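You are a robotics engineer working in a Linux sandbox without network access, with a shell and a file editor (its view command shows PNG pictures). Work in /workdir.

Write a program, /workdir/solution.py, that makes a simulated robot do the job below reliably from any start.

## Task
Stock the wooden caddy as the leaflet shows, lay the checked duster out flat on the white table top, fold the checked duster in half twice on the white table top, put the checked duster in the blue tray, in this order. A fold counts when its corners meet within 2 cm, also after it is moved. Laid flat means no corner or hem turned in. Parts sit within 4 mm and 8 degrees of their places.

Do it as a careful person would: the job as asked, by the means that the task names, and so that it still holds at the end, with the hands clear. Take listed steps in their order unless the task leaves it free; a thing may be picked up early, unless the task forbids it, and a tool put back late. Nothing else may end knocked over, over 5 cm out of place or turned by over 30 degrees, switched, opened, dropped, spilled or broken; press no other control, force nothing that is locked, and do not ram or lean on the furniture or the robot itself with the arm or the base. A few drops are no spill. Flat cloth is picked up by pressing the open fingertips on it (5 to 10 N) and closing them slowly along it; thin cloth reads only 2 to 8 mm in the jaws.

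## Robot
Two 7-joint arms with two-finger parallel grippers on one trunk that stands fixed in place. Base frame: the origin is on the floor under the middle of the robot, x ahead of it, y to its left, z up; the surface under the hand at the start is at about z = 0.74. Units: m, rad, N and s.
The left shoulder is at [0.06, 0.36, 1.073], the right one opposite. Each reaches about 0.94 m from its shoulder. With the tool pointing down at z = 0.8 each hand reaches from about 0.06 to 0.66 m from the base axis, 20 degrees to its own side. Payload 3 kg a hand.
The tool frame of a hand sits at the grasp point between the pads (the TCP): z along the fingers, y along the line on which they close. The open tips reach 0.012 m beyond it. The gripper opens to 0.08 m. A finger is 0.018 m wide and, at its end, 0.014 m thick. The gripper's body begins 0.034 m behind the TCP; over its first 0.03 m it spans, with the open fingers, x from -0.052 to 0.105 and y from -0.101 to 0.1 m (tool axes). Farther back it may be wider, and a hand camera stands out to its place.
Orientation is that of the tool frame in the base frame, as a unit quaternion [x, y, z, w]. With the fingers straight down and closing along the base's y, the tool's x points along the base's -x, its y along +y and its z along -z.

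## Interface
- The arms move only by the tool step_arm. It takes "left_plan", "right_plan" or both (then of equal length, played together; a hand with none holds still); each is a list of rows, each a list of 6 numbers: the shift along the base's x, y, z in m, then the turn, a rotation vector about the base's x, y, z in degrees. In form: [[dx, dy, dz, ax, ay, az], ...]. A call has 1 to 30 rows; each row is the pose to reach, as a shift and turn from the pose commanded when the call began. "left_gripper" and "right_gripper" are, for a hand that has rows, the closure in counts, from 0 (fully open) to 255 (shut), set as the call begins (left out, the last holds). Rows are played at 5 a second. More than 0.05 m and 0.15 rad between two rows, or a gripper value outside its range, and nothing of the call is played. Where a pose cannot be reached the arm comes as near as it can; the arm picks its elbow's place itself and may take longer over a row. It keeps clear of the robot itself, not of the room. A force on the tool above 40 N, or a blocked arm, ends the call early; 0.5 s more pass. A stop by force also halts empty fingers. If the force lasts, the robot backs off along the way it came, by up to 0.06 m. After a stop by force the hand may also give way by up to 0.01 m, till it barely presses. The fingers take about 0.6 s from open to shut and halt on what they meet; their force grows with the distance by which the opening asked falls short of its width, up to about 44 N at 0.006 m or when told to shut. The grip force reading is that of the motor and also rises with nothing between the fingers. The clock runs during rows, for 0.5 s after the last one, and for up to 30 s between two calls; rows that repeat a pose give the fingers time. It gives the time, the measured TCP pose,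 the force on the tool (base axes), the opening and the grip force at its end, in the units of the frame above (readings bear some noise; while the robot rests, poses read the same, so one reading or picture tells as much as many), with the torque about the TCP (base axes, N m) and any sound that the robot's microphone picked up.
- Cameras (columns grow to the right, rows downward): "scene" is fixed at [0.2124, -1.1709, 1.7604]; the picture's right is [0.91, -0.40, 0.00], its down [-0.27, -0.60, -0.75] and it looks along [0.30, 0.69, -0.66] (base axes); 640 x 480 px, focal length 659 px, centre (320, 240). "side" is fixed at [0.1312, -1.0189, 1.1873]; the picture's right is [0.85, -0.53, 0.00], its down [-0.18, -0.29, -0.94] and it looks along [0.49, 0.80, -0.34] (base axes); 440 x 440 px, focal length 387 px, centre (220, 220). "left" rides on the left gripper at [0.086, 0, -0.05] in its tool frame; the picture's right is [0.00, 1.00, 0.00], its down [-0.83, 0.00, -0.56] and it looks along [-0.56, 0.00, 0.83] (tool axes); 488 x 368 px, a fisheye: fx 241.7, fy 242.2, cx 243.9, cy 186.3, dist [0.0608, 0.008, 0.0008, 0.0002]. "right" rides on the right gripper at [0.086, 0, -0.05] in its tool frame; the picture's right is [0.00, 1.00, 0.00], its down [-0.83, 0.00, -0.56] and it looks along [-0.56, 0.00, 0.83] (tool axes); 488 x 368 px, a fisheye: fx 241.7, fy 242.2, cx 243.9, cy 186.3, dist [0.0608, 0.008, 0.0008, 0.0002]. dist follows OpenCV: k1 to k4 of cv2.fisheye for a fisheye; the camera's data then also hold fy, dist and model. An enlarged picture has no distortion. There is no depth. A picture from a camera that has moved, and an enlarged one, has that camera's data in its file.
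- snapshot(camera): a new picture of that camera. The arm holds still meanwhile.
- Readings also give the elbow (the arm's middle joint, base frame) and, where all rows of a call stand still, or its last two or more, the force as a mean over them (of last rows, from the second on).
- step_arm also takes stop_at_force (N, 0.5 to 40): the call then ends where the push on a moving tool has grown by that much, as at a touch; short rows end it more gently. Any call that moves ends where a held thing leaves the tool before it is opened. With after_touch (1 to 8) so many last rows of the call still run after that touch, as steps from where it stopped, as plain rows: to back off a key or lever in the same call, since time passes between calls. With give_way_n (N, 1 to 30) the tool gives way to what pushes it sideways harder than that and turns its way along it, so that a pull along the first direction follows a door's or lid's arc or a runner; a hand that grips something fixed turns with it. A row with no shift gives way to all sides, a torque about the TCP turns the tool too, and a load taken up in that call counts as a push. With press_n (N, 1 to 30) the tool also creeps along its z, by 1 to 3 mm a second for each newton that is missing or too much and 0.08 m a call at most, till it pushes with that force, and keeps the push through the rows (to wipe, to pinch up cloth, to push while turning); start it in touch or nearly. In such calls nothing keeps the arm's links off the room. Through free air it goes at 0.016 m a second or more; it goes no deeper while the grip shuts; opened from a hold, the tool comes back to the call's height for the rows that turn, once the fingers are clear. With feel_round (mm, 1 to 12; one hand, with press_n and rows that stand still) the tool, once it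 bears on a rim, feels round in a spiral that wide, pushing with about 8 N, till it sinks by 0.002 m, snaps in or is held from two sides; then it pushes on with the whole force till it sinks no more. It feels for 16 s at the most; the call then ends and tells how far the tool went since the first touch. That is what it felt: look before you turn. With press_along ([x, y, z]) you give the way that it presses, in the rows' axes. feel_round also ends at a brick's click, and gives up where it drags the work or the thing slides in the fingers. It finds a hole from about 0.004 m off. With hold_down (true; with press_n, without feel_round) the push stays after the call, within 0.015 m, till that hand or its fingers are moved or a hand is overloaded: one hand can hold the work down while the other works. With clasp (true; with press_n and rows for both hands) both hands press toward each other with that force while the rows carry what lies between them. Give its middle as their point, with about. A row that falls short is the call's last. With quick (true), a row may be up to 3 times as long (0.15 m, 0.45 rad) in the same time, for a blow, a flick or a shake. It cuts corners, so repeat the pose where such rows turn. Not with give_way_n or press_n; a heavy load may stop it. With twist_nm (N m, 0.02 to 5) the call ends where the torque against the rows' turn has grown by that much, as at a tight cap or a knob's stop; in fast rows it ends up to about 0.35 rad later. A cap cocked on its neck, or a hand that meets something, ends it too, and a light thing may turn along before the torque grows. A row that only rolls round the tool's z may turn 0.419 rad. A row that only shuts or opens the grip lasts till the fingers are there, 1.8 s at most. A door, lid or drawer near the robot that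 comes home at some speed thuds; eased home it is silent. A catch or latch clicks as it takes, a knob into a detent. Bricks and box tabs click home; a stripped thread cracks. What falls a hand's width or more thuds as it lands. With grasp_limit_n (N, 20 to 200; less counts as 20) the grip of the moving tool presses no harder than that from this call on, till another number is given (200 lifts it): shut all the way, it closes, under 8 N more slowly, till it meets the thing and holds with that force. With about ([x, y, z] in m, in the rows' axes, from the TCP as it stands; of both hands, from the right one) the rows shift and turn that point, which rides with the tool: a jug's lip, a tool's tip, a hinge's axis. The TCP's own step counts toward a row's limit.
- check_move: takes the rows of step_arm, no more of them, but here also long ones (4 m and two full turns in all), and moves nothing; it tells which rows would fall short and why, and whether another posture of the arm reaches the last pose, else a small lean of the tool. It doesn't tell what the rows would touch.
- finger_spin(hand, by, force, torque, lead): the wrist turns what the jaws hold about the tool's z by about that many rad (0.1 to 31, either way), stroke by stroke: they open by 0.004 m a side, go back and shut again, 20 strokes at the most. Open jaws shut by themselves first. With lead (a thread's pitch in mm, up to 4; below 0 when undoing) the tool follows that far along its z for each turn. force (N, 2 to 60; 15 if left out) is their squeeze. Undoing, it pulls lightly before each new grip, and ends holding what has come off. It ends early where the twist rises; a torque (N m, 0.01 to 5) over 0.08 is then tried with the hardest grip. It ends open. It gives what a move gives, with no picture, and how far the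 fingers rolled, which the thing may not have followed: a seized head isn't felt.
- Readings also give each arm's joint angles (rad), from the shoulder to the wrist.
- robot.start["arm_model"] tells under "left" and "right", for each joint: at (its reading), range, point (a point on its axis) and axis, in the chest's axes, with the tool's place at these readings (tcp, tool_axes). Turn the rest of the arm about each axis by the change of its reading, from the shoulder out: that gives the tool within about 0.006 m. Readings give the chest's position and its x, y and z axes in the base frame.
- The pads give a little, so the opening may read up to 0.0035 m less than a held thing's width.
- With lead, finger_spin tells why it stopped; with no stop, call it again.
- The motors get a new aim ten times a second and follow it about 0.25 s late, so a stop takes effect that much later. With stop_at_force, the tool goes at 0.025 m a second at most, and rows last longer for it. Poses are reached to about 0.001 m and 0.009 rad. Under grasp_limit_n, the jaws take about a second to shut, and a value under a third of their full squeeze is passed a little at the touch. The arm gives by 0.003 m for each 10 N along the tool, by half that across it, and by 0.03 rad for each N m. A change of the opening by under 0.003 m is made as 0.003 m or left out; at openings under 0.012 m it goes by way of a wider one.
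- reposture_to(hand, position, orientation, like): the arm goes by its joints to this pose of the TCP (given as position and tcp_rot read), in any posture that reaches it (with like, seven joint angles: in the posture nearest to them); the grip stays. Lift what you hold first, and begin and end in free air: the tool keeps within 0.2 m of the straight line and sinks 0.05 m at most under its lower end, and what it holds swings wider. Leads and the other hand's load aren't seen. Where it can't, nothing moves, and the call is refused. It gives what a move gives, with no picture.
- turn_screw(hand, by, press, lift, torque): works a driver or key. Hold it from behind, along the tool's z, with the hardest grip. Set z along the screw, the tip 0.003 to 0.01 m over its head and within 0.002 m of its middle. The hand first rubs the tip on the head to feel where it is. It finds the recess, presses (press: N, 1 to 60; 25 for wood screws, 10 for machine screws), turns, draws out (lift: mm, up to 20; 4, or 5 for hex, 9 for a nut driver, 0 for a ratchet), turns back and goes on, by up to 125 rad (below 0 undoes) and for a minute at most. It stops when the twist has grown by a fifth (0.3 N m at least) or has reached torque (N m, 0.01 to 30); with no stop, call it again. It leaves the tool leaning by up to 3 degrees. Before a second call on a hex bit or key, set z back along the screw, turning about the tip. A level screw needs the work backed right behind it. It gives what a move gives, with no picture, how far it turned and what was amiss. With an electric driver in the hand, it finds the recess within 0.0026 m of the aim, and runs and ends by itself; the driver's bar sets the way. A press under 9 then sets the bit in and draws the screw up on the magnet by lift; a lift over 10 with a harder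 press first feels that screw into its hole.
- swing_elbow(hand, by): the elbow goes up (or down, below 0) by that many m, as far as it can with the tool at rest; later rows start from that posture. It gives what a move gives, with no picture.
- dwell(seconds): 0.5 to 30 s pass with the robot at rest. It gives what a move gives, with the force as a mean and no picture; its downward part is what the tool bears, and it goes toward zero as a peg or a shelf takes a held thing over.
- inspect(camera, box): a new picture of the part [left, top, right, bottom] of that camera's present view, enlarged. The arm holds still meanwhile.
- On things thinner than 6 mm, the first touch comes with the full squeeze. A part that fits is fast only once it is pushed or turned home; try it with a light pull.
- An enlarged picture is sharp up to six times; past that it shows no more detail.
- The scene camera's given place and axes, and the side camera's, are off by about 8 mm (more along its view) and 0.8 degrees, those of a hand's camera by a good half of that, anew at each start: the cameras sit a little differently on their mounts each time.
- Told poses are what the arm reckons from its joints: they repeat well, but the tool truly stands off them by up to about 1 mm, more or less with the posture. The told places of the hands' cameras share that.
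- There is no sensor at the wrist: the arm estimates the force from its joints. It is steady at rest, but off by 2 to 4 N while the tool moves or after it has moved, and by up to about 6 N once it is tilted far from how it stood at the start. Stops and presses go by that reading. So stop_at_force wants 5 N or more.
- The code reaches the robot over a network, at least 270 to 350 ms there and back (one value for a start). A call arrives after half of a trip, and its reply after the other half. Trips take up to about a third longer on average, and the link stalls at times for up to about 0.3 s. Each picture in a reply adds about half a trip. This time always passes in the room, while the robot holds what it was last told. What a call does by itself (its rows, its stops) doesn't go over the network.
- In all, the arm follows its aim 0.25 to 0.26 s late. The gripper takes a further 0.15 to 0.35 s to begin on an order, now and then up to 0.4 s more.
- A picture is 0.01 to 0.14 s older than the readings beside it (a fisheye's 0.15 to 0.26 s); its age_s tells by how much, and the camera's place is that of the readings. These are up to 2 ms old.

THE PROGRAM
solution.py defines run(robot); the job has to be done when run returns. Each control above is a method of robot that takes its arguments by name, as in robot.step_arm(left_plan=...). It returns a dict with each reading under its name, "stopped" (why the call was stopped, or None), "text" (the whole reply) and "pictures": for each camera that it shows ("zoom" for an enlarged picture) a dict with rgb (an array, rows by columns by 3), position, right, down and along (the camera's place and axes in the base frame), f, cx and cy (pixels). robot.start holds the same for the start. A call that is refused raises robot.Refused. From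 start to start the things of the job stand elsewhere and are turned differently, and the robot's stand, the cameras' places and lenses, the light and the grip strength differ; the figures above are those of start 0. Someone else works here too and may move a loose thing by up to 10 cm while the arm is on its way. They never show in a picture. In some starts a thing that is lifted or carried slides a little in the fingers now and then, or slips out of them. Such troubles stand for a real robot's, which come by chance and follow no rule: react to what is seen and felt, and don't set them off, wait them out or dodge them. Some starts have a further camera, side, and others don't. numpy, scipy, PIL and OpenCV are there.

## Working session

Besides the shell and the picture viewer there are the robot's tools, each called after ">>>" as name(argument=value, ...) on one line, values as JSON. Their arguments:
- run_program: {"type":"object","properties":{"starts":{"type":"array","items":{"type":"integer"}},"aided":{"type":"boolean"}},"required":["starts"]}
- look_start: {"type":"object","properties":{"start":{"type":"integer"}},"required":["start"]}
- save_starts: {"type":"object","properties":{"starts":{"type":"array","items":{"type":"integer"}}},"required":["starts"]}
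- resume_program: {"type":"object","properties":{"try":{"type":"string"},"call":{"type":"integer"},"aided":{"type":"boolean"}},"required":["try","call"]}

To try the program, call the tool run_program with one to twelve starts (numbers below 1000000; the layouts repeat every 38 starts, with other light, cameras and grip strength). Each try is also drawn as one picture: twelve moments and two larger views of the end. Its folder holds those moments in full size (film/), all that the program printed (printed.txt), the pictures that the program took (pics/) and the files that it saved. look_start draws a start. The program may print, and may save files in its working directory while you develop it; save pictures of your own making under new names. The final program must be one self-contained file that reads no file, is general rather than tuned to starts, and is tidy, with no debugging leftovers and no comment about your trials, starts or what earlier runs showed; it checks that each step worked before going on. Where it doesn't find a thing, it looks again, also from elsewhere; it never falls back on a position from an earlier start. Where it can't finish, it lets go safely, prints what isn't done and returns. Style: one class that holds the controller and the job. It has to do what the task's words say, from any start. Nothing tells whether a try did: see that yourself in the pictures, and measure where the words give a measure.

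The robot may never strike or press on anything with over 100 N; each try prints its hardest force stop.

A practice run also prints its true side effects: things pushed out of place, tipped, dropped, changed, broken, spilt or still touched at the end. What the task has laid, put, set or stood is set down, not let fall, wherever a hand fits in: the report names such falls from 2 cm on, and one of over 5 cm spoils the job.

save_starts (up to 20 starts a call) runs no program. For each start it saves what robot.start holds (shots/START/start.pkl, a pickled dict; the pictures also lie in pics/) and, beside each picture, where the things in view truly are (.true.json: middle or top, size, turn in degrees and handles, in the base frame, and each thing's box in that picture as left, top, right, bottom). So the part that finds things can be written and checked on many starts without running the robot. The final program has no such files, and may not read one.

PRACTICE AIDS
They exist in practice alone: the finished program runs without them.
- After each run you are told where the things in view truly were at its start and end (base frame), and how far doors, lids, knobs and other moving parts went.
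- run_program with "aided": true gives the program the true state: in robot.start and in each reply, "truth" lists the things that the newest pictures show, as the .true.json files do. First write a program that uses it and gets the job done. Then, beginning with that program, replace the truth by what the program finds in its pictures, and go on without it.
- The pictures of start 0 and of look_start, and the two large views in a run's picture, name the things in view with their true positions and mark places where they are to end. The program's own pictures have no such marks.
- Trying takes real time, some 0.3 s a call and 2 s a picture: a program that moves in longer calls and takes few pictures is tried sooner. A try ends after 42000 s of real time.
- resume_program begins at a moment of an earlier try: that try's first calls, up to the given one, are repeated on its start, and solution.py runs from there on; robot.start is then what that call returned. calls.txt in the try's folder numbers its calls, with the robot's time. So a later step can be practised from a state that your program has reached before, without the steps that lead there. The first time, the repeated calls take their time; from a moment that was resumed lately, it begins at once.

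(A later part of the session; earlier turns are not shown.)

```bash
cd /workdir && cat src/c_control.py
```

```text
class Job:
    """The controller of the two arms, and the job that it does.

    A step that cannot go on raises RuntimeError; its caller tries again or gives up.
    """

    def __init__(self, robot):
        self.robot = robot
        self.readings = dict(robot.start)
        self.arms = {hand: self.arm_model(hand) for hand in HANDS}
        self.aim = {hand: self.pose(hand) for hand in HANDS}
        self.mount = {hand: np.eye(4) for hand in HANDS}
        self.rest, self.gains = {}, {}
        self.saved = {}  # dev
        self.table = self.tray = self.leaflet = self.caddy = self.duster = self.duster_view = None
        self.loose, self.seated, self.heap, self.blocked = [], [], [], []
        self.folded, self.knocks, self.steps_done = False, 0, 0
        self.dice = np.random.default_rng(0)
        self.spans, self.caddy_shift = dict.fromkeys(HANDS, FULL_OPEN - JAW_PLAY), np.zeros(2)
        self.load = dict.fromkeys(HANDS, NO_LOAD)

    # ------------------------------------------------------------ readings and moves

    def pose(self, hand):
        """The measured pose of a hand."""
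        return rigid(Rotation.from_quat(self.readings[hand + "_tcp_rot"]).as_matrix(),
                     self.readings[hand + "_position"])

    def joints(self, hand):
        """The measured joint angles of an arm."""
        return np.array(self.readings[hand + "_joint angles"], float)

    def opening(self, hand):
        """The measured gap between a hand's pads."""
        return float(self.readings[hand + "_gripper_width"])

    def order(self, control, **arguments):
        """Call one of the robot's controls and keep its readings."""
        try:
            reply = getattr(self.robot, control)(**arguments)
        except self.robot.Refused as refusal:
            raise RuntimeError(f"{control} was refused: {refusal}") from refusal
        self.readings.update(reply)
        if "left the tool" in (reply.get("stopped") or ""):
            self.load = dict.fromkeys(HANDS, NO_LOAD)
        return reply

    def move(self, paths, step=0.04, settle=0, opening=None, exact=True, **options):
        """Take hands along straight lines through their waypoints, in step.

        Returns whether a touch ended the move. Without options that ask for
        touch, a stop raises RuntimeError, and so does a missed goal of an exact move.
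        """
        rows = subdivide({hand: np.array([[self.aim[hand], *path, *path[-1:] * settle]])
                          for hand, path in paths.items()}, step, 0.14)
        for first in range(1, next(iter(rows.values())).shape[1], 30):
            arguments = dict(options)
            for hand in paths:
                poses, start = rows[hand][0, first:first + 30], self.aim[hand]
                arguments[hand + "_plan"] = np.hstack([poses[:, :3, 3] - start[:3, 3],
                                                       np.degrees(turn_between(start, poses))]).tolist()
                if opening is not None:
                    arguments[hand + "_gripper"] = int(round(255 * (1 - opening / FULL_OPEN)))
            reply = self.order("step_arm", **arguments)
            short = "out of reach" in reply["text"]
            for hand in paths:
                strayed = reply["stopped"] or short or "press_n" in options
                self.aim[hand] = self.pose(hand) if strayed else rows[hand][0, first:first + 30][-1]
            if (short and exact) or (reply["stopped"] and not {"stop_at_force", "press_n"} & set(options)):
                raise RuntimeError(reply["stopped"] or "a pose was out of reach")
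            if reply["stopped"] or short:
                break
        return bool(reply["stopped"])

    def set_jaws(self, hands, opening, **options):
        """Open or shut the jaws of hands that stay where they are. Returns whether a touch cut that short."""
        return self.move({hand: [self.aim[hand]] for hand in hands}, opening=opening, **options)

    def route(self, hand, postures, goal):
        """The room on, and the stations of, an arm's best way to the joint angles goal from the arms' postures."""
        start, other = postures[hand], postures[OTHER[hand]]
        if np.abs(goal - start).max() < 0.02:
            return 1.0, []
        ends = np.array([start, goal])
        routes = [[]]
        for rise in (0.07, 0.16):
            raised = np.array([shifted(pose, rise) for pose in self.flange(hand, ends)])
            above = self.solve(hand, ends, raised, 8)[0]
            routes += [[above[0]], [above[1]], [above[0], above[1]]]
        if hand in self.rest:
            routes += [[self.rest[hand]], [above[0], self.rest[hand], above[1]]]
        rooms = [self.route_room(hand, [start, *route, goal], other) for route in routes]
        chosen = next(route for route, room in zip(routes, rooms) if room >= min(0.025, max(rooms) - 0.002))
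        return max(rooms) - min(0.002, self.route_room(hand, [start, start], other) - 0.002), [*chosen, goal]

    def stations(self, orders):
        """The way through free air by the first roomy one of orders, all lists of (hand, joint angles), or None."""
        best, most = None, 0.0
        for order in orders:
            postures, stations, least = {hand: self.joints(hand) for hand in HANDS}, [], 1.0
            for hand, goal in order:
                room, route = self.route(hand, postures, goal)
                postures[hand], least = goal, min(least, room)
                stations += [(hand, posture) for posture in route]
            if least >= most:
                best, most = stations, least + 0.003
            if most > 0.02:
                break
        return best

    def travel(self, *orders):
        """Take the arms through free air by one of orders. Lacking a way, they draw back and try other elbows."""
        def swung(hand, goal):
            return self.solve(hand, goal[None] + swing * ELBOW_SWING, self.flange(hand, goal[None]), 8)[0][0]

        for swing in (0.0, 0.0, -0.7, 0.7):
            stations = self.stations([(hand, swung(hand, goal)) for hand, goal in order] for order in orders)
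            if stations is not None:
                try:
                    for hand, posture in stations:
                        self.reposture(hand, posture)
                    return
                except RuntimeError as trouble:
                    if not isinstance(trouble.__cause__, self.robot.Refused):
                        raise
            self.draw_back()
        raise RuntimeError("the arms have no free way")

    def draw_back(self):
        """Raise the hands over the things on the table and take them a little toward where they wait."""
        paths = {}
        for hand, posture in self.rest.items():
            here = self.aim[hand]
            way, up = (self.flange(hand, posture[None])[0] - here)[:2, 3], max(CARRY_Z - here[2, 3], 0)
            paths[hand] = [shifted(here, up), shifted(here, up + 0.02, min(length(way), 0.08) * unit(way))]
        if paths:
            self.move(paths, exact=False)

    def reposture(self, hand, posture):
        """Turn an arm's joints evenly to a posture, in two legs if the tool would swing wide.

        Where the robot refuses that, the tool is led along the same way row by row.
        """
        if self.knocks > 2:
            raise InterruptedError("the arms keep meeting things that were not seen")
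        joints = np.linspace(self.joints(hand), posture, 13)
        poses = self.flange(hand, joints)
        tips = poses[:, :3, 3]
        if (min(tips[[0, -1], 2]) - tips[:, 2].min() > 0.035
                or length(tips - np.linspace(tips[0], tips[-1], 13)).max() > 0.15):
            self.reposture(hand, joints[6])
        try:
            reply = self.order("reposture_to", hand=hand, position=tips[-1].tolist(), like=posture.tolist(),
                               orientation=Rotation.from_matrix(poses[-1, :3, :3]).as_quat().tolist())
        except RuntimeError:
            rest = list(self.flange(hand, np.linspace(self.joints(hand), posture, 7)[1:]))
            if self.can_follow(hand, rest):
                self.move({hand: rest}, exact=False)
            if np.abs(self.aim[hand] - poses[-1]).max() > 0.001:
                raise
            return
        self.aim[hand] = self.pose(hand) if reply["stopped"] else poses[-1]
        self.knocks += "force" in (reply["stopped"] or "")
        if reply["stopped"]:
            raise RuntimeError(reply["stopped"])

    def park(self, hand):
        """Draw an arm back to its own side, clear of the work."""
        if hand not in self.rest:
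            shoulder, side = self.shoulder(hand), SIDE[hand]
            choices = [(abs(swing - 0.6) + 4 * reach,
                        [tool_pose(at_height(shoulder + reach * heading(side * swing), TABLE_Z + 0.3), side * swing)])
                       for swing in np.arange(-0.6, 0.9, 0.15) for reach in (0.33, 0.39)]
            found = self.plan({hand: choices}, margin=0.04)
            if found is None:
                raise RuntimeError(f"the {hand} arm has no place to wait")
            self.rest[hand] = found[hand]["posture"]
        self.travel([(hand, self.rest[hand])])

    # ------------------------------------------------------------ arm model and planning

    def arm_model(self, hand):
        """The joints of an arm in the base frame, and balls that fill its links."""
        told = self.robot.start["arm_model"][hand]
        chest = rigid(np.transpose(self.robot.start["chest axes"]), self.robot.start["chest position"])
        points, axes = transform(chest, told["point"]), unit(np.array(told["axis"]) @ chest[:3, :3].T)
        tool = chest @ rigid(Rotation.from_matrix(np.transpose(told["tool_axes"])).as_matrix(), told["tcp"])
        upper = unit(points[2] - points[1])
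        fore = axes[4] * np.sign(axes[4] @ (points[4] - points[3]))
        inward, fingers = -SIDE[hand] * axes[5], tool[:3, 2]
        hub = tool[:3, 3] + fingers * ((points[5] - tool[:3, 3]) @ fingers)
        balls = [(2, points[1] + along * upper, 0.06) for along in (0.12, 0.22)]
        balls += [(3, points[3] + across * axes[3], 0.057) for across in (-0.06, 0.0, 0.06)]
        balls += [(4, points[4] - back * fore + across * inward, radius) for back, across, radius in (
            (0.29, 0.0, 0.06), (0.22, 0.0, 0.06), (0.17, 0.045, 0.05), (0.12, 0.075, 0.038),
            (0.07, 0.085, 0.038), (0.0, 0.08, 0.052), (0.0, 0.04, 0.05), (0.0, -0.005, 0.05))]
        balls += [(5, hub + along * fingers, 0.047) for along in (-0.035, 0.0, 0.04, 0.075)]
        low, high = np.transpose(told["range"])
        return {"zero": np.array(told["at"]), "low": low + 0.04, "high": high - 0.04, "points": points, "axes": axes,
                "tool": tool, "links": np.array([ball[0] for ball in balls]),
                "balls": np.array([[*ball[1], ball[2]] for ball in balls])}

    def shoulder(self, hand):
        """The level position of an arm's shoulder."""
        return self.arms[hand]["points"][0, :2]

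    @staticmethod
    def gripper_balls(opening):
        """Balls (x, y, z, radius in the tool frame) that fill the gripper; the fingers come first."""
        fingers = [(0.0, side * (opening / 2 + out), z, radius)
                   for out, z, radius in ((0.007, 0.004, 0.0085), (0.008, -0.008, 0.009),
                                          (0.013, -0.02, 0.01), (0.016, -0.032, 0.012)) for side in (-1, 1)]
        body = [(0.0, y, -0.057, 0.023) for y in np.linspace(-0.081, 0.081, 9)]
        body += [(0.0, y, -0.09, 0.026) for y in np.linspace(-0.078, 0.078, 5)]
        fittings = [(-0.034, 0.0, -0.064, 0.024), (0.089, 0.0, -0.067, 0.021), (0.056, 0.0, -0.087, 0.014),
                    (-0.048, 0.048, -0.135, 0.026), (-0.048, -0.048, -0.135, 0.026)]
        return np.array(fingers + body + fittings)

    def link_frames(self, hand, joints):
        """How each link has moved from the model's posture, for rows of joint angles."""
        arm = self.arms[hand]
        turns = (joints - arm["zero"])[..., None] * arm["axes"]
        frames = np.zeros((len(joints), 7, 4, 4))
        frames[..., :3, :3] = Rotation.from_rotvec(turns.reshape(-1, 3)).as_matrix().reshape(-1, 7, 3, 3)
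        frames[..., :3, 3] = arm["points"] - np.einsum("nkij,kj->nki", frames[..., :3, :3], arm["points"])
        frames[..., 3, 3] = 1
        for k in range(1, 7):
            frames[:, k] = frames[:, k - 1] @ frames[:, k]
        return frames

    def flange(self, hand, joints):
        """The tool poses for rows of joint angles."""
        return self.link_frames(hand, joints)[:, 6] @ self.arms[hand]["tool"]

    def body(self, hand, joints, opening, laden=False):
        """Centres (per row of joint angles) and radii of the balls of gripper, arm and, if laden, what it holds."""
        arm, gripper = self.arms[hand], self.gripper_balls(opening)
        gripper = np.vstack([gripper, self.load[hand]]) if laden else gripper
        centres = np.vstack([transform(arm["tool"], gripper[:, :3]), arm["balls"][:, :3]])
        frames = self.link_frames(hand, joints)[:, np.r_[np.full(len(gripper), 6), arm["links"]], :3]
        return (np.einsum("nkij,kj->nki", frames[..., :3], centres) + frames[..., 3],
                np.r_[gripper[:, 3], arm["balls"][:, 3]])

    def solve(self, hand, joints, goals, rounds):
        """Move rows of joint angles by the least change toward poses; also tells which get there."""
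        arm = self.arms[hand]
        for remaining in range(rounds, -1, -1):
            frames = self.link_frames(hand, joints)
            tools = frames[:, 6] @ arm["tool"]
            error = np.hstack([goals[:, :3, 3] - tools[:, :3, 3], 0.3 * turn_between(tools, goals)])
            if remaining == 0 or np.abs(error).max() < 1e-5:
                break
            axes = np.einsum("nkij,kj->nki", frames[..., :3, :3], arm["axes"])
            points = np.einsum("nkij,kj->nki", frames[..., :3, :3], arm["points"]) + frames[..., :3, 3]
            rates = np.concatenate([np.cross(axes, tools[:, None, :3, 3] - points), 0.3 * axes], 2)
            normal = rates.transpose(0, 2, 1) @ rates + 1e-4 * np.eye(6)
            change = (rates @ np.linalg.solve(normal, error[..., None]))[..., 0]
            change /= np.maximum(np.abs(change).max(1, keepdims=True) / 0.5, 1)
            joints = np.clip(joints + change, arm["low"], arm["high"])
        wrist = frames[:, 4, :3, :3] @ arm["points"][4] + frames[:, 4, :3, 3]
        return joints, (length(error) < 0.001) & (length(wrist - arm["points"][0]) < 0.711)

    def obstacles(self, without=None):
        """All that the arms must keep off but the table top; without is a part to leave out."""
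        found = [block([*to_base(self.table, way * (TABLE_HALF + 2)), self.table[2]], (2, 2), 3.0)
                 for way in np.eye(2)]
        if self.leaflet is None:
            found.append(block([*to_base(self.table, [0.22, 0]), self.table[2]], (0.12, TABLE_HALF[1]),
                               TABLE_Z + LEAFLET_HEIGHT))
        for share in np.linspace(0, 1, 8, endpoint=False) if self.leaflet is not None else ():
            front = share * LEAFLET_SETBACK
            found.append(block([*to_base(self.leaflet, [(front + LEAFLET_DEPTH) / 2, 0]), self.leaflet[2]],
                               ((LEAFLET_DEPTH - front) / 2, LEAFLET_HALF_WIDTH),
                               TABLE_Z + (share + 0.125) * LEAFLET_HEIGHT))
        for way in np.vstack([np.eye(2), -np.eye(2)]) if self.tray is not None else ():
            found.append(block([*to_base(self.tray, way * (TRAY_HALF - 0.002)), self.tray[2]],
                               np.where(way, 0.002, TRAY_HALF), TABLE_Z + TRAY_HEIGHT))
        return found + self.caddy_obstacles(without)

    def room(self, centres, radii, obstacles):
        """How far rows of balls keep from obstacles, from the robot's stand and, the fingers apart, from the table."""
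        floors = [block(self.table, TABLE_HALF, TABLE_Z), block((0, 0, 0), STAND_HALF, TABLE_Z + 0.01)]
        tops = gap(floors, centres) - radii
        columns = [block([*arm["points"][0, :2], 0], (0, 0), arm["points"][0, 2] - 0.1, COLUMN_RADIUS)
                   for arm in self.arms.values()]
        return np.minimum((gap([*obstacles, *columns], centres) - radii).min(-1), tops[..., 8:].min(-1))

    @staticmethod
    def room_between(first, second):
        """How far two arms, each given as centres and radii, keep apart beyond what the robot demands."""
        distance = length(first[0][..., :, None, :] - second[0][..., None, :, :])
        return (distance - first[1][:, None] - second[1]).min((-1, -2)) - 0.025

    def route_room(self, hand, postures, other):
        """The least room on an arm's way by the joints through postures, the other arm being in a posture."""
        joints = np.vstack([np.linspace(start, end, 24) for start, end in zip(postures, postures[1:])])
        centres, radii = body = self.body(hand, joints, self.opening(hand), laden=True)
        return min(self.room(*body, self.obstacles()).min(), (centres[..., 2] - radii).min() - TABLE_Z,
                   self.room_between(body, self.body(OTHER[hand], other[None], FULL_OPEN)).min())

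    def trace(self, hand, paths, elbows):
        """The joint angles along finely cut paths, and which of the paths the arm can follow."""
        side, first = SIDE[hand], paths[:, 0]
        toward = bearing(first[:, :2, 3] - 0.2 * first[:, :2, 2] - self.shoulder(hand))
        roll = side * (bearing(first[:, :2, 1] - leftward(first[:, :2, 0])) - np.pi / 2 - toward)
        middle = (self.arms[hand]["low"][6] + self.arms[hand]["high"][6]) / 2
        joints = [0.0, 0.4, 0.0, 1.9, 0.0, 0.9, 0.0] + np.outer(elbows, ELBOW_SWING)
        joints[:, 0] -= side * toward
        joints[:, 6] = middle + wrap(roll - middle)
        joints, able = self.solve(hand, joints, first, 14)
        course = np.repeat(joints[:, None], paths.shape[1], 1)
        for k in range(1, paths.shape[1]):
            live = np.flatnonzero(able)
            if len(live):
                course[live, k], able[live] = self.solve(hand, course[live, k - 1], paths[live, k], 3)
        return course, able

    def can_follow(self, hand, path):
        """Whether an arm can go on from where it is through waypoints."""
        joints, able = self.joints(hand)[None], [True]
        for pose in subdivide({hand: np.array([[self.aim[hand], *path]])}, 0.06, 0.35)[hand][0, 1:]:
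            if able[0]:
                joints, able = self.solve(hand, joints, pose[None], 3)
        return able[0]

    def plan(self, choices, opening=FULL_OPEN, margin=0.01, obstacles=None, swings=(0.0, -0.7, 0.7)):
        """The cheapest of each hand's (cost, waypoints) choices that the arms can follow together.

        Gives, per hand, the choice's index, path, cost and starting posture, or None.
        """
        obstacles = self.obstacles() if obstacles is None else obstacles
        fine = subdivide({hand: np.array([path for _, path in options]) for hand, options in choices.items()},
                         0.06, 0.35)
        ranked = {}
        for hand, options in choices.items():
            index, elbows = np.tile(np.arange(len(options)), len(swings)), np.repeat(swings, len(options))
            course, able = self.trace(hand, fine[hand][index], elbows)
            if not able.any():
                return None
            course, index, elbows = course[able], index[able], elbows[able]
            centres, radii = self.body(hand, course.reshape(-1, 7), opening)
            centres = centres.reshape(*course.shape[:2], -1, 3)
            room = self.room(centres, radii, obstacles).min(1)
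            cost = (np.array([options[i][0] for i in index]) + 0.2 * np.abs(elbows)
                    + 40 * np.maximum(margin + 0.012 - room, 0) + 0.02 * length(course[:, 0] - self.joints(hand)))
            ranked[hand] = [{"index": index[i], "path": options[index[i]][1], "cost": cost[i],
                             "posture": course[i, 0], "body": (centres[i], radii)}
                            for i in np.argsort(cost) if room[i] >= margin][:40]
        for picks in sorted(itertools.product(*ranked.values()), key=lambda ps: sum(p["cost"] for p in ps)):
            bodies = [pick["body"] for pick in picks]
            idle = OTHER[next(iter(choices))]
            if len(picks) == 1:
                bodies.append(self.body(idle, self.rest.get(idle, self.joints(idle))[None], FULL_OPEN))
            if self.room_between(*[(c[:1], r) for c, r in bodies]).min() > 0.005 \
                    and self.room_between(*bodies).min() > 0.005:
                return dict(zip(choices, picks))
        return None

    @staticmethod
    def cost_of(plan):
        """What a plan costs in all."""
        return sum(way["cost"] for way in plan.values())

    def cheapest(self, plans):
        """The cheapest of plans, of which some may be None."""
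        best = min(filter(None, plans), key=self.cost_of, default=None)
        if best is None:
            raise RuntimeError("no hand can get there")
        return best

    def take_up(self, plan):
        """Bring the arms to the start of a plan; an arm that has no part in it waits aside."""
        for hand in HANDS:
            if hand not in plan:
                self.park(hand)
        orders = list(itertools.permutations([(hand, way["posture"]) for hand, way in plan.items()]))
        self.travel(*orders, *([(order[-1][0], self.rest[order[-1][0]]), *order] for order in orders))
```

```bash
cd /workdir && cat src/i_flat.py src/g_look.py; cat tools/build.sh tools/final.sh; ls dev tools
```

```text
    # ------------------------------------------------------------ laying the duster flat

    def trail(self, tips, span):
        """Lift the duster by one tip (or, at need, its middle), so that it untwists, and trail it out on the table."""
        places = [(to_base(tip[:3], [-0.04, 0.0, tip[2]]), 0.7 * rank) for rank, tip in enumerate(tips[:3])]
        grips = [(np.array([*place, PINCH_Z + 0.01]), {hand: np.zeros(3)}, {"on": cost})
                 for place, cost in (*places, ([*self.duster, np.pi / 2], 8.0)) for hand in HANDS]
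        _, plan, end = self.plan_lay(grips, LONGEST_HANG, 0.14, span, (LONGEST_HANG, 0.05, 0.02))
        print("  act tr")  # dev
        self.pinch(plan, span)
        self.follow(plan, 2, 6, 0.03, settle=6)
        self.follow(plan, 6, -1, 0.025)
        self.duster = to_base(end, [-0.2, 0.0])
        self.let_go(plan, TIP_SPAN)

    def plan_spread(self, hold, span):
        """Plan to lay the duster out from a hold. A whole hem is let go beyond the edge, where it cannot turn in."""
        grips = []
        for way, back in itertools.product((1, -1), (False, True)):
            place, grip = self.ridge_grip(*hold.spots[::way])
            if back:
                place[2], grip = wrap(place[2] + np.pi), {hand: -pinch for hand, pinch in grip.items()}
            grips.append((place, grip, {"out": 0.0, "in": 5.0, "on": 7.0} if hold.opened else {"in": 0.0, "on": 2.0}))
        width = max(length(hold.spots[0] - hold.spots[1]) + 2 * INSET, 2 * DUSTER_HALF[1])
        return self.plan_lay(grips, hold.hang, width, span, (0.08, 0.04, 0.012))

    def pull_taut(self, plan, station, end):
        """Draw the hands apart till the cloth between them is taut, and widen the rest of their plan to match."""
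        across = unit(self.aim["left"][:2, 3] - self.aim["right"][:2, 3])
        shifts = {}
        for hand in HANDS:
            arm = self.aim[hand][:2, 3] - self.shoulder(hand)
            shifts[hand] = 0.06 * SIDE[hand] * across
            shifts[hand] *= length(arm + shifts[hand]) < max(0.72, length(arm) + 0.005)
        if self.nudge(shifts, 0.005, stop_at_force=5):
            self.nudge({hand: -0.006 * SIDE[hand] * across for hand in HANDS})
        self.check_hold(HANDS)
        print("  taut %.3f" % length(self.aim["left"][:2, 3] - self.aim["right"][:2, 3]))  # dev
        balls, choices = self.gripper_balls(TIP_SPAN), []
        for shift in to_base([0.0, 0.0, end[2]], grid([0.0, 0.03], np.arange(-0.08, 0.09, 0.02))):
            paths = {hand: [shifted(pose, 0.0, (self.aim[hand] - way["path"][station])[:2, 3] + shift)
                            for pose in way["path"]] for hand, way in plan.items()}
            centres = np.array([transform(pose, balls[:, :3]) for path in paths.values() for pose in path[station:]])
            able = all(self.can_follow(hand, path[station + 1:-1]) for hand, path in paths.items())
            room = min((gap(self.obstacles(), centres) - balls[:, 3]).min(), 0.01)
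            choices.append((room + 0.015 * able - 0.01 * length(shift), paths))
        for hand, path in max(choices, key=lambda choice: choice[0])[1].items():
            plan[hand]["path"] = path

    def spread(self, hold, plan, end, span):
        """Lift the duster with both hands as planned, pull it taut between them and draw it out on the table."""
        print("  act %s%.1f" % ("W" if hold.opened else "H", hold.merit), end)  # dev
        self.pinch(plan, span)
        self.follow(plan, 2, 6, 0.03, settle=2)
        self.pull_taut(plan, 5, end)
        self.note_hang()  # dev
        self.follow(plan, 6, -3, 0.025)
        self.follow(plan, -3, -1, 0.01)
        self.duster = to_base(end, [-hold.hang / 2, 0.0])
        self.let_go(plan, TIP_SPAN)

    def plan_slide(self, outline):
        """If the duster hangs open over the table's edge, a plan to press on its far corners and slide it in."""
        depths, widths = (to_local(self.table, outline) + [TABLE_HALF[0], 0.0]).T
        across = widths[depths > 0.6 * depths.max()]
        if depths.min() > 0.006 or depths.max() < 0.13 or np.ptp(across) < 0.29:
            return None
        for back in (0.06, 0.04, 0.1, 0.14):
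            tracks, full = {}, 2 * DUSTER_HALF[int(np.ptp(across) > 0.36)]
            for hand, side in SIDE.items():
                along = (across.min() + across.max()) / 2 + side * max(np.ptp(across) / 2 - 0.05, 0.115)
                depth = depths[np.abs(widths - along) < 0.01].max()
                shift = np.clip(full + EDGE_GAP - depth, 0.02, 0.13)
                start = [depth - back - TABLE_HALF[0], along, self.table[2]]
                rows = np.array([[0.0, 0.0, 0.0], [shift, 0.003 * side, 0.0]]) + start
                tracks[hand] = np.c_[to_base(self.table, rows), [PINCH_Z + 0.008] * 2]
            inset = min(length(outline - track[0, :2]).min() for track in tracks.values())
            plan = inset > 0.025 and self.plan_pinches(tracks, SLIDE_SPAN, pressed=(0, 1))
            if plan and self.free_room(outline + shift * heading(self.table[2]), 1).min() > 0.005:
                return plan
        return None

    def open_up(self, outline, marks, held, stuck, misses, chance):
        """Lift the duster and lay it down more open. What hung free the last time is better than the spots held.

        If that left it stuck, it is best taken crosswise now. After misses the jaws open wider, a little aside.
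        chance tells how much of the choice is left to the dice.
        """
        def doubt(spots):
            alike = (unit(spots[0] - spots[-1]) @ unit(held[0] - held[-1])) ** 2 if held and stuck else 0.0
            again = sum(length(spots - spot).min() < 0.07 for spot in held)
            return again ** 2 + 6 * alike + chance * self.dice.random()

        best, most, span = None, 0.3, RETRY_SPANS[misses % len(RETRY_SPANS)]
        aside = self.dice.uniform(-0.006, 0.006, (2, 2)) * min(misses, 2)
        holds = [hold._replace(merit=hold.merit - 0.16 * (doubt(hold.spots) - chance / 2), spots=hold.spots + aside)
                 for hold in holds_of(self.duster_view, outline, marks, self.table) if not self.folded]
        print("  holds", *["%.2f%s" % (hold.merit, "W" * int(hold.opened)) for hold in holds])  # dev
        for hold in sorted(holds, key=lambda hold: -hold.merit):
            if hold.merit > most + 0.1:
                with suppress(RuntimeError):
                    cost, *how = self.plan_spread(hold, span)
                    if hold.merit - 0.08 * cost > most:
                        best, most = (hold, *how), hold.merit - 0.08 * cost
        if best is not None:
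            self.spread(*best, span)
        else:
            tips = sorted(tips_of(outline),
                          key=lambda tip: tip[3] + doubt(tip[None, :2]) - 10 * length(tip[:2] - self.duster))
            self.trail(tips, FULL_OPEN if self.folded else span)
        self.folded = False

    def lay_flat(self, anew):
        """Open the duster up till it lies flat; if anew, it is laid out at least once."""
        held, misses, slides, share = [], 0, 0, 0.0
        for attempt in range(40):
            outline = self.see_duster()
            marks, inward = hem_marks(self.duster_view, outline), slides < 3 and self.plan_slide(outline)
            slides = slides + 1 if inward else 0
            if attempt >= anew and not inward and lies_flat(outline, marks, 0.0005 * max(attempt - 8, 0)):
                print("  flat True")  # dev
                return
            try:
                if inward:
                    print("  act sl")  # dev
                    self.slide(inward, SLIDE_SPAN)
                    held = [spot + np.diff(inward["left"]["path"], axis=0)[1, :2, 3] for spot in held]
                else:
                    stuck, share = 0.7 < share_open(outline) < share + 0.03, share_open(outline)
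                    self.open_up(outline, marks, held, stuck, misses, 2 * misses + min(0.04 * attempt ** 2, 8))
                    held, misses = [pose[:2, 3] for pose in self.aim.values() if pose[2, 3] < CARRY_Z + HOVER], 0
            except RuntimeError as trouble:
                print(f"Trouble in laying the duster out: {trouble}")
                self.put_down()
                misses += 1
        raise RuntimeError("it would not lie flat")


    # ------------------------------------------------------------ seeing the duster

    def on_fittings(self, view):
        """The pixels of a view that the stocked caddy and the leaflet take up."""
        return covered(view, [hull_of_block(block(self.caddy, BOARD_HALF, POST_Z))]) | self.on_leaflet(view)

    def duster_outline(self, views):
        """The duster's outline (anticlockwise, a point every 2 mm) in views, and whether the last shows it whole."""
        raster = level_grid(self.table, 0.8, 0.002, TABLE_Z + 0.002)
        layers = []
        for view in views:
            layer = sample(view, raster, np.where(self.on_fittings(view), np.float32("nan"), redness(view["image"])))
            layer[unit(view["frame"][:3, 3] - raster)[..., 2] < 0.55] = np.nan
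            layers.append(layer - np.nanpercentile(layer[within(self.table, TABLE_HALF, raster) & (layer > -0.1)], 35))
        red = np.fmin.reduce(layers)
        checks = cv2.morphologyEx(np.uint8(red > 0.09), cv2.MORPH_OPEN, disc(1))
        border = largest_patch(checks, 12)
        if len(border[0]) < 130:
            return None, False
        return evenly(raster[border][:, :2], 0.002), not ndimage.maximum_filter(np.isnan(layers[-1]), 11)[border].any()

    @staticmethod
    def sharpen(view, outline):
        """An outline drawn anew from an enlarged view, in which even the cream checks are warmer than the table."""
        raster = level_grid(outline.mean(0), 0.36, 0.0015, TABLE_Z + 0.002)
        colours = sample(view, raster, cv2.GaussianBlur(view["image"], (0, 0), 1.2))
        red, green, blue = np.moveaxis(np.log(colours + 8), -1, 0)
        inside = cv2.fillPoly(np.zeros(red.shape, np.uint8), [np.int32((outline - raster[0, 0, :2]) / 0.0015)], 1)
        near, tones = cv2.dilate(inside, disc(13)) > 0, np.nan_to_num(np.dstack([red - blue, -green]))
        tones -= np.median(tones[~near & (red > 4.4)], 0)
        bare = np.float32(~near & (np.abs(tones) < [0.08, 0.4]).all(-1))[..., None].repeat(2, -1)
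        tones -= cv2.GaussianBlur(tones * bare, (0, 0), 12) / (cv2.GaussianBlur(bare, (0, 0), 12) + 1e-3)
        warmth, shade = np.moveaxis(tones, -1, 0)
        warm = warmth > np.maximum(0.3 * cv2.dilate(warmth, disc(3)), np.maximum(0.35 * shade, 0.035))
        cloth = cv2.morphologyEx(np.uint8(np.where(np.isnan(red), inside, near & warm)), cv2.MORPH_OPEN, disc(1))
        cloth = np.uint8(ndimage.binary_propagation(cloth & inside, mask=cloth))
        return evenly(raster[largest_patch(cloth, 8)][:, :2], 0.002)

    def see_duster(self, aside=0.0):
        """The duster's outline, seen from above where it last lay or, failing that, sought over the whole table.

        aside turns the camera, for a second opinion.
        """
        views, outline = [], None
        for turn, beyond in ((0.0, 0.04), (0.0, 0.07), (-0.8, 0.04), (0.8, 0.0), (-1.4, 0.07)):
            yaw = self.table[2] + turn + aside
            view = self.look_at(self.duster + beyond * heading(yaw), 0.47, slant=0.15 + 2 * beyond, yaw=yaw)
            views += [] if view is None else [view]
            outline, whole = self.duster_outline(views) if views else (None, False)
            if outline is None:
                outline, whole = self.duster_outline(self.survey(0.05 * turn))[0], False
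            if outline is not None:
                self.duster = (outline.min(0) + outline.max(0)) / 2
            if whole:
                reach = length(outline - self.duster).max() + 0.02
                views = [self.enlarge(view, at_height(self.duster, TABLE_Z), reach)]
                outline = self.sharpen(views[0], outline)
                break
        if outline is None:
            raise RuntimeError("the duster was not found")
        self.note_duster(views, outline)  # dev
        self.duster_view = views[-1]
        return outline
#!/bin/bash
cd /workdir; cat src/[a-y]_*.py "$@" > solution.py; python3 -c "import ast;ast.parse(open('solution.py').read())"
#!/bin/bash
cd /workdir; python3 - <<'PY'
import glob,re
s=''
for f in sorted(glob.glob('src/[a-z]_*.py')):
    t=''.join(l for l in open(f) if not l.rstrip().endswith('# dev')).strip('\n')
    s+=('' if not s else '\n' if t.startswith('    ') else '\n\n')+t+'\n'
open('solution.py','w').write(s)
PY
python3 -c "import solution"
dev:
base.py
c1.py
c10.py
c11.py
c12.py
c13.py
c14.py
c15.py
c16.py
c17.py
c18.py
c19.py
c2.py
c20.py
c21.py
c22.py
c23.py
c3.py
c4.py
c5.py
c6.py
c7.py
c8.py
c9.py
cam.py
d1.py
d2.py
d3.py
d4.py
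e1.py
e10.py
e11.py
e12.py
e2.py
e3.py
e4.py
e5.py
e6.py
e7.py
e8.py
e9.py
f1.py
f2.py
f3.py
f4.py
f5.py
f6.py
f7.py
g0.py
g1.py
g2.py
g3.py
g4.py
h.py
hook.py
i1.py
i2.py
kin.py
p1.py
p2.py
p3.py
p4.py
r0.py
r1.py
r2.py
r3.py
r4.py
s1.py
states.py

tools:
brief.sh
build.sh
chain.py
chk.py
choose.py
ck.py
ck2.py
ck3.py
ck4.py
ck5.py
ck6.py
close.sh
corn.py
corn2.py
curl.py
curl2.py
dry.py
dry2.py
dust.py
ed.py
edge.py
expo.py
f1.py
f2.py
f2stat.py
feas.py
feas2.py
feas3.py
feas4.py
feas5.py
feas6.py
feas7.py
final.sh
fing.py
fs.py
hem.py
hem2.py
hist.py
ks.py
last.sh
layouts.py
lg.sh
lib.py
ly.py
map.py
mis.py
mis2.py
mont.py
ol.py
one.sh
outl.py
pz.py
ridge.py
seq.py
show.py
sl.py
sp.py
spikes.py
spikes2.py
spot.py
spread.py
sq.py
st.py
stages.py
stand.py
states.py
stiff.py
strays.py
stw.py
sub.py
t.py
t10.py
t154.py
t163.py
t175.py
t4.py
t5.py
tab.py
tc.py
tc1.py
tc2.py
truth.py
use.sh
white.py
why.py
wv.py
zm.py
zs.py
```

```bash
cd /workdir && cat src/j_fold.py
```

```text
    # ------------------------------------------------------------ folding

    @staticmethod
    def ridge_grip(left, right):
        """The hold and the grip of two hands that pinch up one ridge at two spots."""
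        ahead = unit(leftward(right - left))
        return (np.array([*(left + right) / 2, bearing(ahead), PINCH_Z + 0.007]),
                {hand: np.array([0.0, SIDE[hand] * length(left - right) / 2, np.pi / 2]) for hand in HANDS})

    def see_edge(self, outline):
        """Correct the table's place by where the last view of the duster shows its near edge."""
        widths = to_local(self.table, self.duster)[1] + np.arange(-0.3, 0.3, 0.005)
        points = at_height(grid([-TABLE_HALF[0]], widths), 0.0)
        points = points[length(to_base(self.table, points[:, :2])[:, None] - outline).min(1) > 0.015]
        strokes = np.stack([points, points + [0, 0.001, 0]], 1)
        start = upright(at_height(self.table, TABLE_Z), self.table[2])
        pose, share = fit_edges(self.duster_view, strokes, start, [0.01, 0, 0, 0, 0, 0.01], (9, 5, 3))
        print("  edge", to_local(self.table, pose[:2, 3])[0], bearing(pose[:2, 0]) - self.table[2], share)  # dev
        if share > 0.5:
            self.table = np.array([*pose[:2, 3], bearing(pose[:2, 0])])

    def see_sheet(self, half, facing=0.0, slack=0.015):
        """The duster's corners, anticlockwise from the far left one as one faces a yaw.

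        It must be a neat sheet of these half sides, give or take slack.
        """
        for aside in (0.0, 0.4, -0.4):
            outline = self.see_duster(aside)
            self.see_edge(outline)
            corners = corners_of(outline, half)
            excess = length(corners - np.roll(corners, -1, 0)) - np.tile(2 * half, 2)
            print("  excess", excess * 1000)  # dev
            if np.abs(excess - 0.003).max() < slack:
                return np.roll(corners, 2 * ((corners[0] - corners[1]) @ heading(facing) < 0), 0)
        raise RuntimeError("its corners are not where they belong")

    def plan_shove(self, start, goal, half):
        """Plan to press on a sheet and slide it from one place to another, on a bow that keeps it off other things.

        One hand turns the folded duster; a larger sheet takes both.
        """
        turn, (along, across) = wrap(goal[2] - start[2]), np.maximum(half - 0.05, 0.085)
        shares = np.linspace(0, 1, 2 + int(abs(turn) / 0.2))[:, None]
        bows = grid([0.0, -0.06, -0.12], [0.0, -0.06, 0.06, -0.12, 0.12, -0.2], [0.0])[:, None]
        ways = (start + shares * [*(goal - start)[:2], turn]
                + to_base([0, 0, self.table[2]], bows + [half[1], 0, 0]) * np.sqrt(shares - shares ** 2))
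        room = self.free_room(to_base(ways[:, 1:, None], along_sides(rectangle(half))), 1).min((1, 2))
        pairs = [[(back * along, side * across, np.pi / 2) for side in (1, -1)]
                 for back in (-1, -0.6, -0.3, 0) if abs(turn) < 0.4]
        pairs += [[(share * along, 0, 0), (-other * along, 0, 0)] for share, other in grid([1, 0.6], [1, 0.6])]
        grips = [dict(zip(HANDS, np.array(pair[::way]))) for pair in pairs for way in (1, -1)]
        if half.max() < DUSTER_HALF[1]:
            grips = [{hand: np.array([0, 0, yaw])} for yaw in (0.0, 0.7, -0.7) for hand in HANDS]
        options = []
        costs = length(bows[:, 0]) - 8 * room.clip(None, 0.03)
        for (rank, grip), (places, cost) in itertools.product(enumerate(grips), zip(ways, costs)):
            tracks = tracks_of(grip, np.c_[places, np.full(len(places), PINCH_Z + 0.009)])
            stretch = max(length(track[:, :2] - self.shoulder(hand)).max() for hand, track in tracks.items())
            if len(grip) == 1 or (tracks["left"] - tracks["right"])[:, 1].mean() > 0:
                options.append((0.1 * rank + cost + 4 * max(stretch - 0.79, 0), tracks))
        plans = (self.plan_pinches(tracks, FULL_OPEN, pressed=range(len(shares)))
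                 for _, tracks in sorted(options, key=lambda option: option[0]))
        return next(filter(None, plans), None)

    def pat_down(self, half, pats, top):
        """Pat a sheet flat to the height top with the shut fingers. pats gives the spots for each corner."""
        corners = self.see_sheet(half, self.table[2], 0.02)
        for k, insets in pats.items():
            spots = corners[k] + insets @ unit(corners[[k ^ 1, 3 - k]] - corners[k])
            tracks = [np.array([[*spot, self.table[2] + turn, top + 0.032] for spot in spots])
                      for turn in np.arange(4) * np.pi / 4]
            with suppress(RuntimeError):
                plan = self.cheapest(self.plan_pinches({hand: track}, 0.0, pressed=())
                                     for hand in HANDS for track in tracks)
                (hand, way), = plan.items()
                self.come_down(plan, 0.0)
                path = [shifted(pose, down * (top - tip_height(pose, 0.014)))
                        for pose in way["path"][1:-1] for down in (0.5, 1, 1, 0.2)]
                self.move({hand: path}, 0.005, exact=False, stop_at_force=8)
                print("  pat", k, self.readings["stopped"])  # dev
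                self.withdraw(plan)
                self.set_jaws(plan, FULL_OPEN)

    def hook_places(self, corners):
        """The places on the table's edge at which the two hands take the near side of a sheet."""
        widths = to_local(self.table, corners[1:3])[:, 1] + [-HOOK_INSET, HOOK_INSET]
        return self.on_table([-TABLE_HALF[0]], widths, [0.0])

    def plan_hook(self, corners, stroke, tracks, draw=0.0):
        """Plan to hook up the near side of a sheet with a stroke, draw it out and follow tracks."""
        choices, shutting = {hand: [] for hand in HANDS}, np.linspace(*stroke[-2:], 5)
        for hand, place in zip(HANDS, self.hook_places(corners)):
            for yaw, lean in grid([-np.pi / 2, np.pi / 2], np.arange(-3, 4) * 0.2):
                slant = HOOK_TILT * heading(place[2]) + lean * heading(place[2] + yaw)
                hook = [tool_pose(at_height(to_base(place, [depth, 0.0]), TABLE_Z + up), place[2] + yaw, slant)
                        for depth, up in (*stroke[:-2], *shutting, shutting[-1] - [draw, 0])]
                carry = [self.reaching(hand, row[[0, 1, 3]], row[2] + yaw, lean) for row in tracks[hand]]
                choices[hand].append((2 * abs(lean) + 4 * lean ** 2, hook + carry))
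        return self.plan(choices, FULL_OPEN, 0.0, swings=(0.0, -0.5, 0.5, -1.0, 1.0, -1.4, 1.4))

    def plan_fold(self, corners, stagger=(0.0, 0.0)):
        """Plan to hook up a sheet's near hem at the table's edge and lay it over on the far one, off by stagger.

        First the hands draw the sheet taut and, if its far hem is hard to reach, a way off the table.
        """
        along, aside = (to_local(self.table, corners[::3]) - to_local(self.table, corners[1:3])).mean(0)
        excess = length(corners[::3] - [self.shoulder(hand) for hand in HANDS]).max() - FOLD_REACH
        draws = np.r_[max(excess, 0.02) + np.array([0.0, 0.04, 0.08, 1.0]), 0.02, 0.01, 0.0]
        for draw in dict.fromkeys(np.minimum(draws, 0.35 * along)):
            tracks = {}
            for hand, place, far in zip(HANDS, self.hook_places(corners), corners[::3]):
                way = np.array([to_local(place, far)[0] - HOOK_DEPTH, aside]) + stagger
                arc = ((0, 0.04, 0.035), (0.5, 0.0, 0.5 * way[0] + 0.003), (0.75, 0.0, 0.25 * way[0] + 0.02),
                       (1, -0.02, 0.04), (1, 0.0, 0.01), (1, 0.035, 0.011), (1, 0.035, HOVER))
                tracks[hand] = np.array([[*to_base(place, share * way + [more - draw, 0.0]), place[2], PINCH_Z + up]
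                                         for share, more, up in arc])
            plan = self.plan_hook(corners, FOLD_HOOK, tracks, draw)
            if plan:
                self.draw = draw  # dev
                return plan
        return None

    def fold_spot(self, half):
        """A place at which the hands can fold a sheet of these half sides, its near hem just over the edge."""
        middle, spots = max(to_local(self.table, self.work_spot(clear=0.36))[1], -0.15), {}
        for place in self.on_table([half[0] - OVERHANG - TABLE_HALF[0]], middle + SIDESTEPS, [0.0]):
            corners = to_base(place, rectangle(half))
            plan = self.free_room(along_sides(corners), 1).min() > 0.02 and self.plan_fold(corners)
            if plan:
                spots[self.cost_of(plan)] = place
                if min(spots) < 1.6:
                    break
        if not spots:
            raise RuntimeError("there is no place at which the hands can fold it")
        return spots[min(spots)]

    def line_up(self, half, goal, turn=0.0):
        """Slide a sheet of these half sides till its near hem lies just over the table's edge. Gives its corners.

        turn tells about how far it has to be turned for that.
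        """
        facing = goal[2] - turn
        for attempt in range(9):
            corners = self.see_sheet(half, facing)
            misses = to_local(goal, corners[1:3])[:, 0] + half[0]
            print("  overhangs", (OVERHANG - misses) * 1000)  # dev
            if np.abs(misses).max() < 0.002 + 0.0003 * attempt and length(corners.mean(0) - goal[:2]) < 0.015:
                return corners
            facing = bearing(leftward(corners[2] - corners[1]))
            start = to_base([*corners[1:3].mean(0), facing], [half[0], 0.0, facing])
            way = np.r_[(goal - start)[:2], wrap(goal[2] - start[2])]
            plans = (self.plan_shove(start, start + share * way, half) for share in (1.0, 0.5, 0.25))
            facing += self.slide(self.cheapest(itertools.islice(filter(None, plans), 1)), FULL_OPEN)
            self.duster = goal[:2]
        raise RuntimeError("it would not lie along the table's edge")

    def drift(self, corners, drawn):
        """The pose by which a sheet's far end has strayed, as the hands see it, from where it was drawn to."""
        place = np.array([*corners[::3].mean(0), self.table[2]])
        spots = at_height(grid(np.arange(-0.09, 0.035, 0.006), np.arange(-0.19, 0.19, 0.006)), TABLE_Z + 0.004)
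        before = np.clip(redness(sample(self.duster_view, to_base(place, spots))), 0, 0.6)
        layers = [(view, np.where(self.on_fittings(view), np.float32("nan"), np.clip(redness(view["image"]), 0, 0.6)))
                  for view in map(self.look, HANDS)]

        def likeness(places, _):
            now = [sample(view, to_base(places[:, None], spots), layer) for view, layer in layers]
            return np.nansum((np.array(now) - 0.2) * (before - np.nanmean(before)), 0)

        place[:2] += drawn
        offsets = np.linspace(-0.04, 0.04, 11)
        nearby = place + grid(offsets, offsets, np.linspace(-0.15, 0.15, 7))
        found, _ = best_place(likeness, nearby, 0.008, 0.0005, 0.16)
        marks = _  # dev
        print("  drift", to_local(place, found) * 1000, round(found[2] - place[2], 3), marks.mean() / np.nanvar(before))  # dev
        return upright(at_height(found, 0.0), found[2]) @ np.linalg.inv(upright(at_height(place, 0.0), place[2]))

    def aim_fold(self, corners, plan, heed):
        """At the top of a fold, correct the rest of its plan by where the sheet's far end now lies.

        A side that has come closer than it was drawn has that much more cloth in the jaws, so its hand stops short.
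        """
        drawn, ahead = np.diff(plan["left"]["path"], axis=0)[SHUT, :2, 3], heading(self.table[2])
        drift, fars = self.drift(corners, drawn), at_height(corners[::3] + drawn, 0.0)
        extras = (self.hook_places(corners)[:, :2] - corners[1:3] + (fars - transform(drift, fars))[:, :2]) @ ahead
        print("  drift extras", extras * 1000 - 7.5)  # dev
        for way, extra in zip(plan.values(), heed * np.clip(extras - 0.011, 0.0, 0.03)):
            path = list(drift @ way["path"])
            landing = [shifted(pose, 0.0, -extra * ahead) for pose in path[APEX + 1:-2]]
            way["path"] = [*path[:APEX], shifted(path[APEX], -extra), *landing, *path[-2:]]

    def take_hem(self, half, goal, planner, thickness):
        """Line a sheet up at a goal, lift its near hem with the outer fingers and shut the jaws on that thickness.

        planner gives the plan for the sheet's corners. Returns both.
        """
        for farther in (0.0, 0.002, 0.004, 0.006):
            corners = self.line_up(half, to_base(goal, [-farther, 0.0, goal[2]]), 0.7)
            plan = self.cheapest([planner(corners)])
            self.take_up(plan)
            self.note_fold("start", plan)  # dev
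            self.follow(plan, 0, 2, 0.015, opening=FULL_OPEN)
            self.follow(plan, 2, HOOKED + 1, 0.004)
            for k, opening in enumerate(np.linspace(FULL_OPEN, 0.0, 5)[1:], HOOKED + 1):
                self.follow(plan, k, k + 1, 0.003, opening=opening, grasp_limit_n=200)
            self.nudge(dict.fromkeys(plan, (*0.008 * heading(goal[2]), 0.012)), 0.005, settle=1)
            self.note_fold("shut", plan)  # dev
            spare = min(map(self.opening, HANDS)) - thickness
            taken = spare > 0 if thickness < FOURFOLD else spare > -farther / 12 and self.lifts_all(corners, plan)
            if taken:
                return corners, plan
            print("Trouble hook missed")  # dev
            self.follow(plan, SHUT, SHUT + 1, 0.005)
            self.set_jaws(plan, 0.03)
            self.nudge(dict.fromkeys(plan, -0.035 * heading(self.table[2])), exact=False)
            self.withdraw(plan)
        raise RuntimeError("its hem could not be taken")

    def lifts_all(self, corners, plan):
        """Raise a hem a little, as planned, and see that no layer stays on the table. Else it is lowered again."""
        self.follow(plan, RAISED, RAISED + 2, 0.012)
        patch = grid(np.arange(0.002, 0.024, 0.003), np.arange(-0.021, 0.022, 0.003))
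        spots = at_height(to_base(self.hook_places(corners)[:, None], patch), TABLE_Z + 0.002)
        red = np.array([reddish(sample(self.look(hand), spots)) for hand in HANDS])
        print("X left", np.nansum(red, 2).round(2).tolist(), np.isfinite(red).mean(2).round(2).tolist())  # dev
        if np.nansum(red - 0.25, (0, 2)).max() <= 0:
            return True
        self.follow(plan, RAISED, RAISED + 1, 0.008)
        return False

    def leave_hem(self, plan):
        """Open the jaws and draw the lower fingers out from under a hem, as the end of a plan has it."""
        self.note_fold("over", plan)  # dev
        self.set_jaws(plan, 0.03)
        self.follow(plan, -2, -1, 0.01, exact=False)
        self.withdraw(plan)

    def fold(self, fold):
        """Fold the duster in half across its length."""
        half, thickness, stagger, heed = fold
        goal = self.fold_spot(half)
        corners, plan = self.take_hem(half, goal, lambda seen: self.plan_fold(seen, stagger), thickness)
        self.folded = True
        self.follow(plan, DRAWN, DRAWN + 1, 0.01)
        self.note_fold("drawn", plan)  # dev
        self.follow(plan, RAISED, APEX + 1, 0.012)
        self.aim_fold(corners, plan, heed)
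        self.note_fold("apex", plan)  # dev
        self.follow(plan, APEX, -2, 0.012, exact=False)
        self.duster = np.mean([self.aim[hand][:2, 3] for hand in HANDS], 0) - 0.4 * half[0] * heading(goal[2])
        self.leave_hem(plan)

    def check_folds(self, facing, top, slack):
        """The corners of the twice folded duster, whose four own corners lie at the far left as one faces a yaw.

        Where those meet, its outline is no larger than a quarter, and the top layer's corner lies close to its tip.
        """
        corners = self.see_sheet(QUARTER_HALF, facing, 0.0095 + slack)
        tip = [*corners[0], bearing(corners[1] - corners[0])]
        likeness = corner_likeness(self.duster_view, tip, top, 0.0135 + slack)
        print("  weave", likeness, likeness)  # dev
        if likeness < 0.88 - 10 * slack:
            raise RuntimeError("its corners do not meet")
        return corners

    # ------------------------------------------------------------ the tray

    def plan_drag(self, goal):
        """Plan to take the tray by one of its walls and draw it to a place."""
        start, self.tray = self.tray, None
        rows = np.array([[*place, TABLE_Z + TRAY_HEIGHT - 0.008]
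                         for place in (start, (*goal[:2], start[2] + wrap(2 * (goal[2] - start[2])) / 2))])
        plans = [self.plan_pinches(tracks_of({hand: np.array([*heading(way) * (TRAY_HALF - 0.002), way + np.pi / 2])},
                                             rows), 0.04, pressed=())
                 for hand in HANDS for way in np.arange(0, 4, 1 + within(start, TRAY_HALF, self.duster)) * np.pi / 2]
        self.tray = start
        return self.cheapest(plans)

    def see_tray(self):
        """Find the tray anew, from close by or, failing that, over the whole table."""
        view = self.look_at(self.tray, 0.36, slant=0.15)
        if not (view is not None and self.find_tray([view]) or self.find_tray(self.survey())):
            raise RuntimeError("the tray was not found")

    def drag_tray(self, goal):
        """Draw the tray over the table to a place, and see that it stands there."""
        for _ in range(4):
            if length(self.tray[:2] - goal[:2]) < 0.015 and abs(wrap(2 * (self.tray[2] - goal[2]))) < 0.2:
                return
            plan = self.plan_drag(goal)
            if self.take_hold(plan, 0.04):
                self.follow(plan, 2, 3, 0.02)
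                self.tray = goal
            self.let_go(plan, 0.04)
            self.see_tray()
        raise RuntimeError("the tray would not go to its place")

    def plan_stow(self, corners, tray):
        """Plan to hook up the folded duster by its hems, carry it hanging and trail it out in a tray."""
        places, yaw = self.hook_places(corners), self.table[2]
        start, end = places.mean(0), [*tray[:2], yaw + wrap(2 * (tray[2] - yaw)) / 2]
        rows = [[*to_base(place, [ahead, 0.0, place[2]]), PINCH_Z + up] for place, ahead, up in (
            (start, 0.03, 0.04), (start, 0.058, 0.06), (start, 0.09, 0.12), (start, 0.11, 0.19), (end, 0.11, 0.19),
            (end, 0.11, 0.155), (end, 0.005, 0.048), (end, -0.045, 0.015), (end, -0.08, 0.016), (end, -0.08, HOVER))]
        grip = {hand: np.r_[to_local(start, place), 0.0] for hand, place in zip(HANDS, places)}
        now, self.tray = self.tray, tray
        plan = self.plan_hook(corners, STOW_HOOK, tracks_of(grip, np.array(rows)))
        self.tray = now
        return plan

    def stow_spots(self):
        """Places side by side for the folded duster and the tray, at which the hands can put the one in the other."""
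        middle = to_local(self.table, self.work_spot(0.12, 0.28))[1]
        for along in middle + SIDESTEPS:
            place = self.on_table([QUARTER_HALF[0] - OVERHANG - 0.003 - TABLE_HALF[0]], [along], [0.0])[0]
            corners = to_base(place, rectangle(QUARTER_HALF))
            room = min(side_gap(thing, along_sides(corners)).min() for thing in self.caddy_obstacles(None))
            for tray in self.on_table([TRAY_HALF[0] + 0.01 - TABLE_HALF[0]], [along - 0.25], [0.0, -0.15]):
                if room > 0.02 and self.plan_stow(corners, tray):
                    return place, tray
        raise RuntimeError("the hands cannot reach into the tray")

    def stow(self):
        """Turn the folded duster's hems to the table's edge, draw the tray up beside it and put it in."""
        goal, tray = self.stow_spots()
        self.line_up(QUARTER_HALF, goal, np.pi)
        self.drag_tray(tray)
        print("READY")  # dev
        _, plan = self.take_hem(QUARTER_HALF, goal, lambda seen: self.plan_stow(seen, self.tray), FOURFOLD)
        self.follow(plan, RAISED + 2, RAISED + 4, 0.012)
        self.note_fold("hang", plan)  # dev
        self.follow(plan, RAISED + 4, RAISED + 5, 0.02, settle=5)
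        self.check_hold(plan)
        self.follow(plan, RAISED + 5, -2, 0.012)
        self.duster = self.tray[:2]
        self.leave_hem(plan)
```

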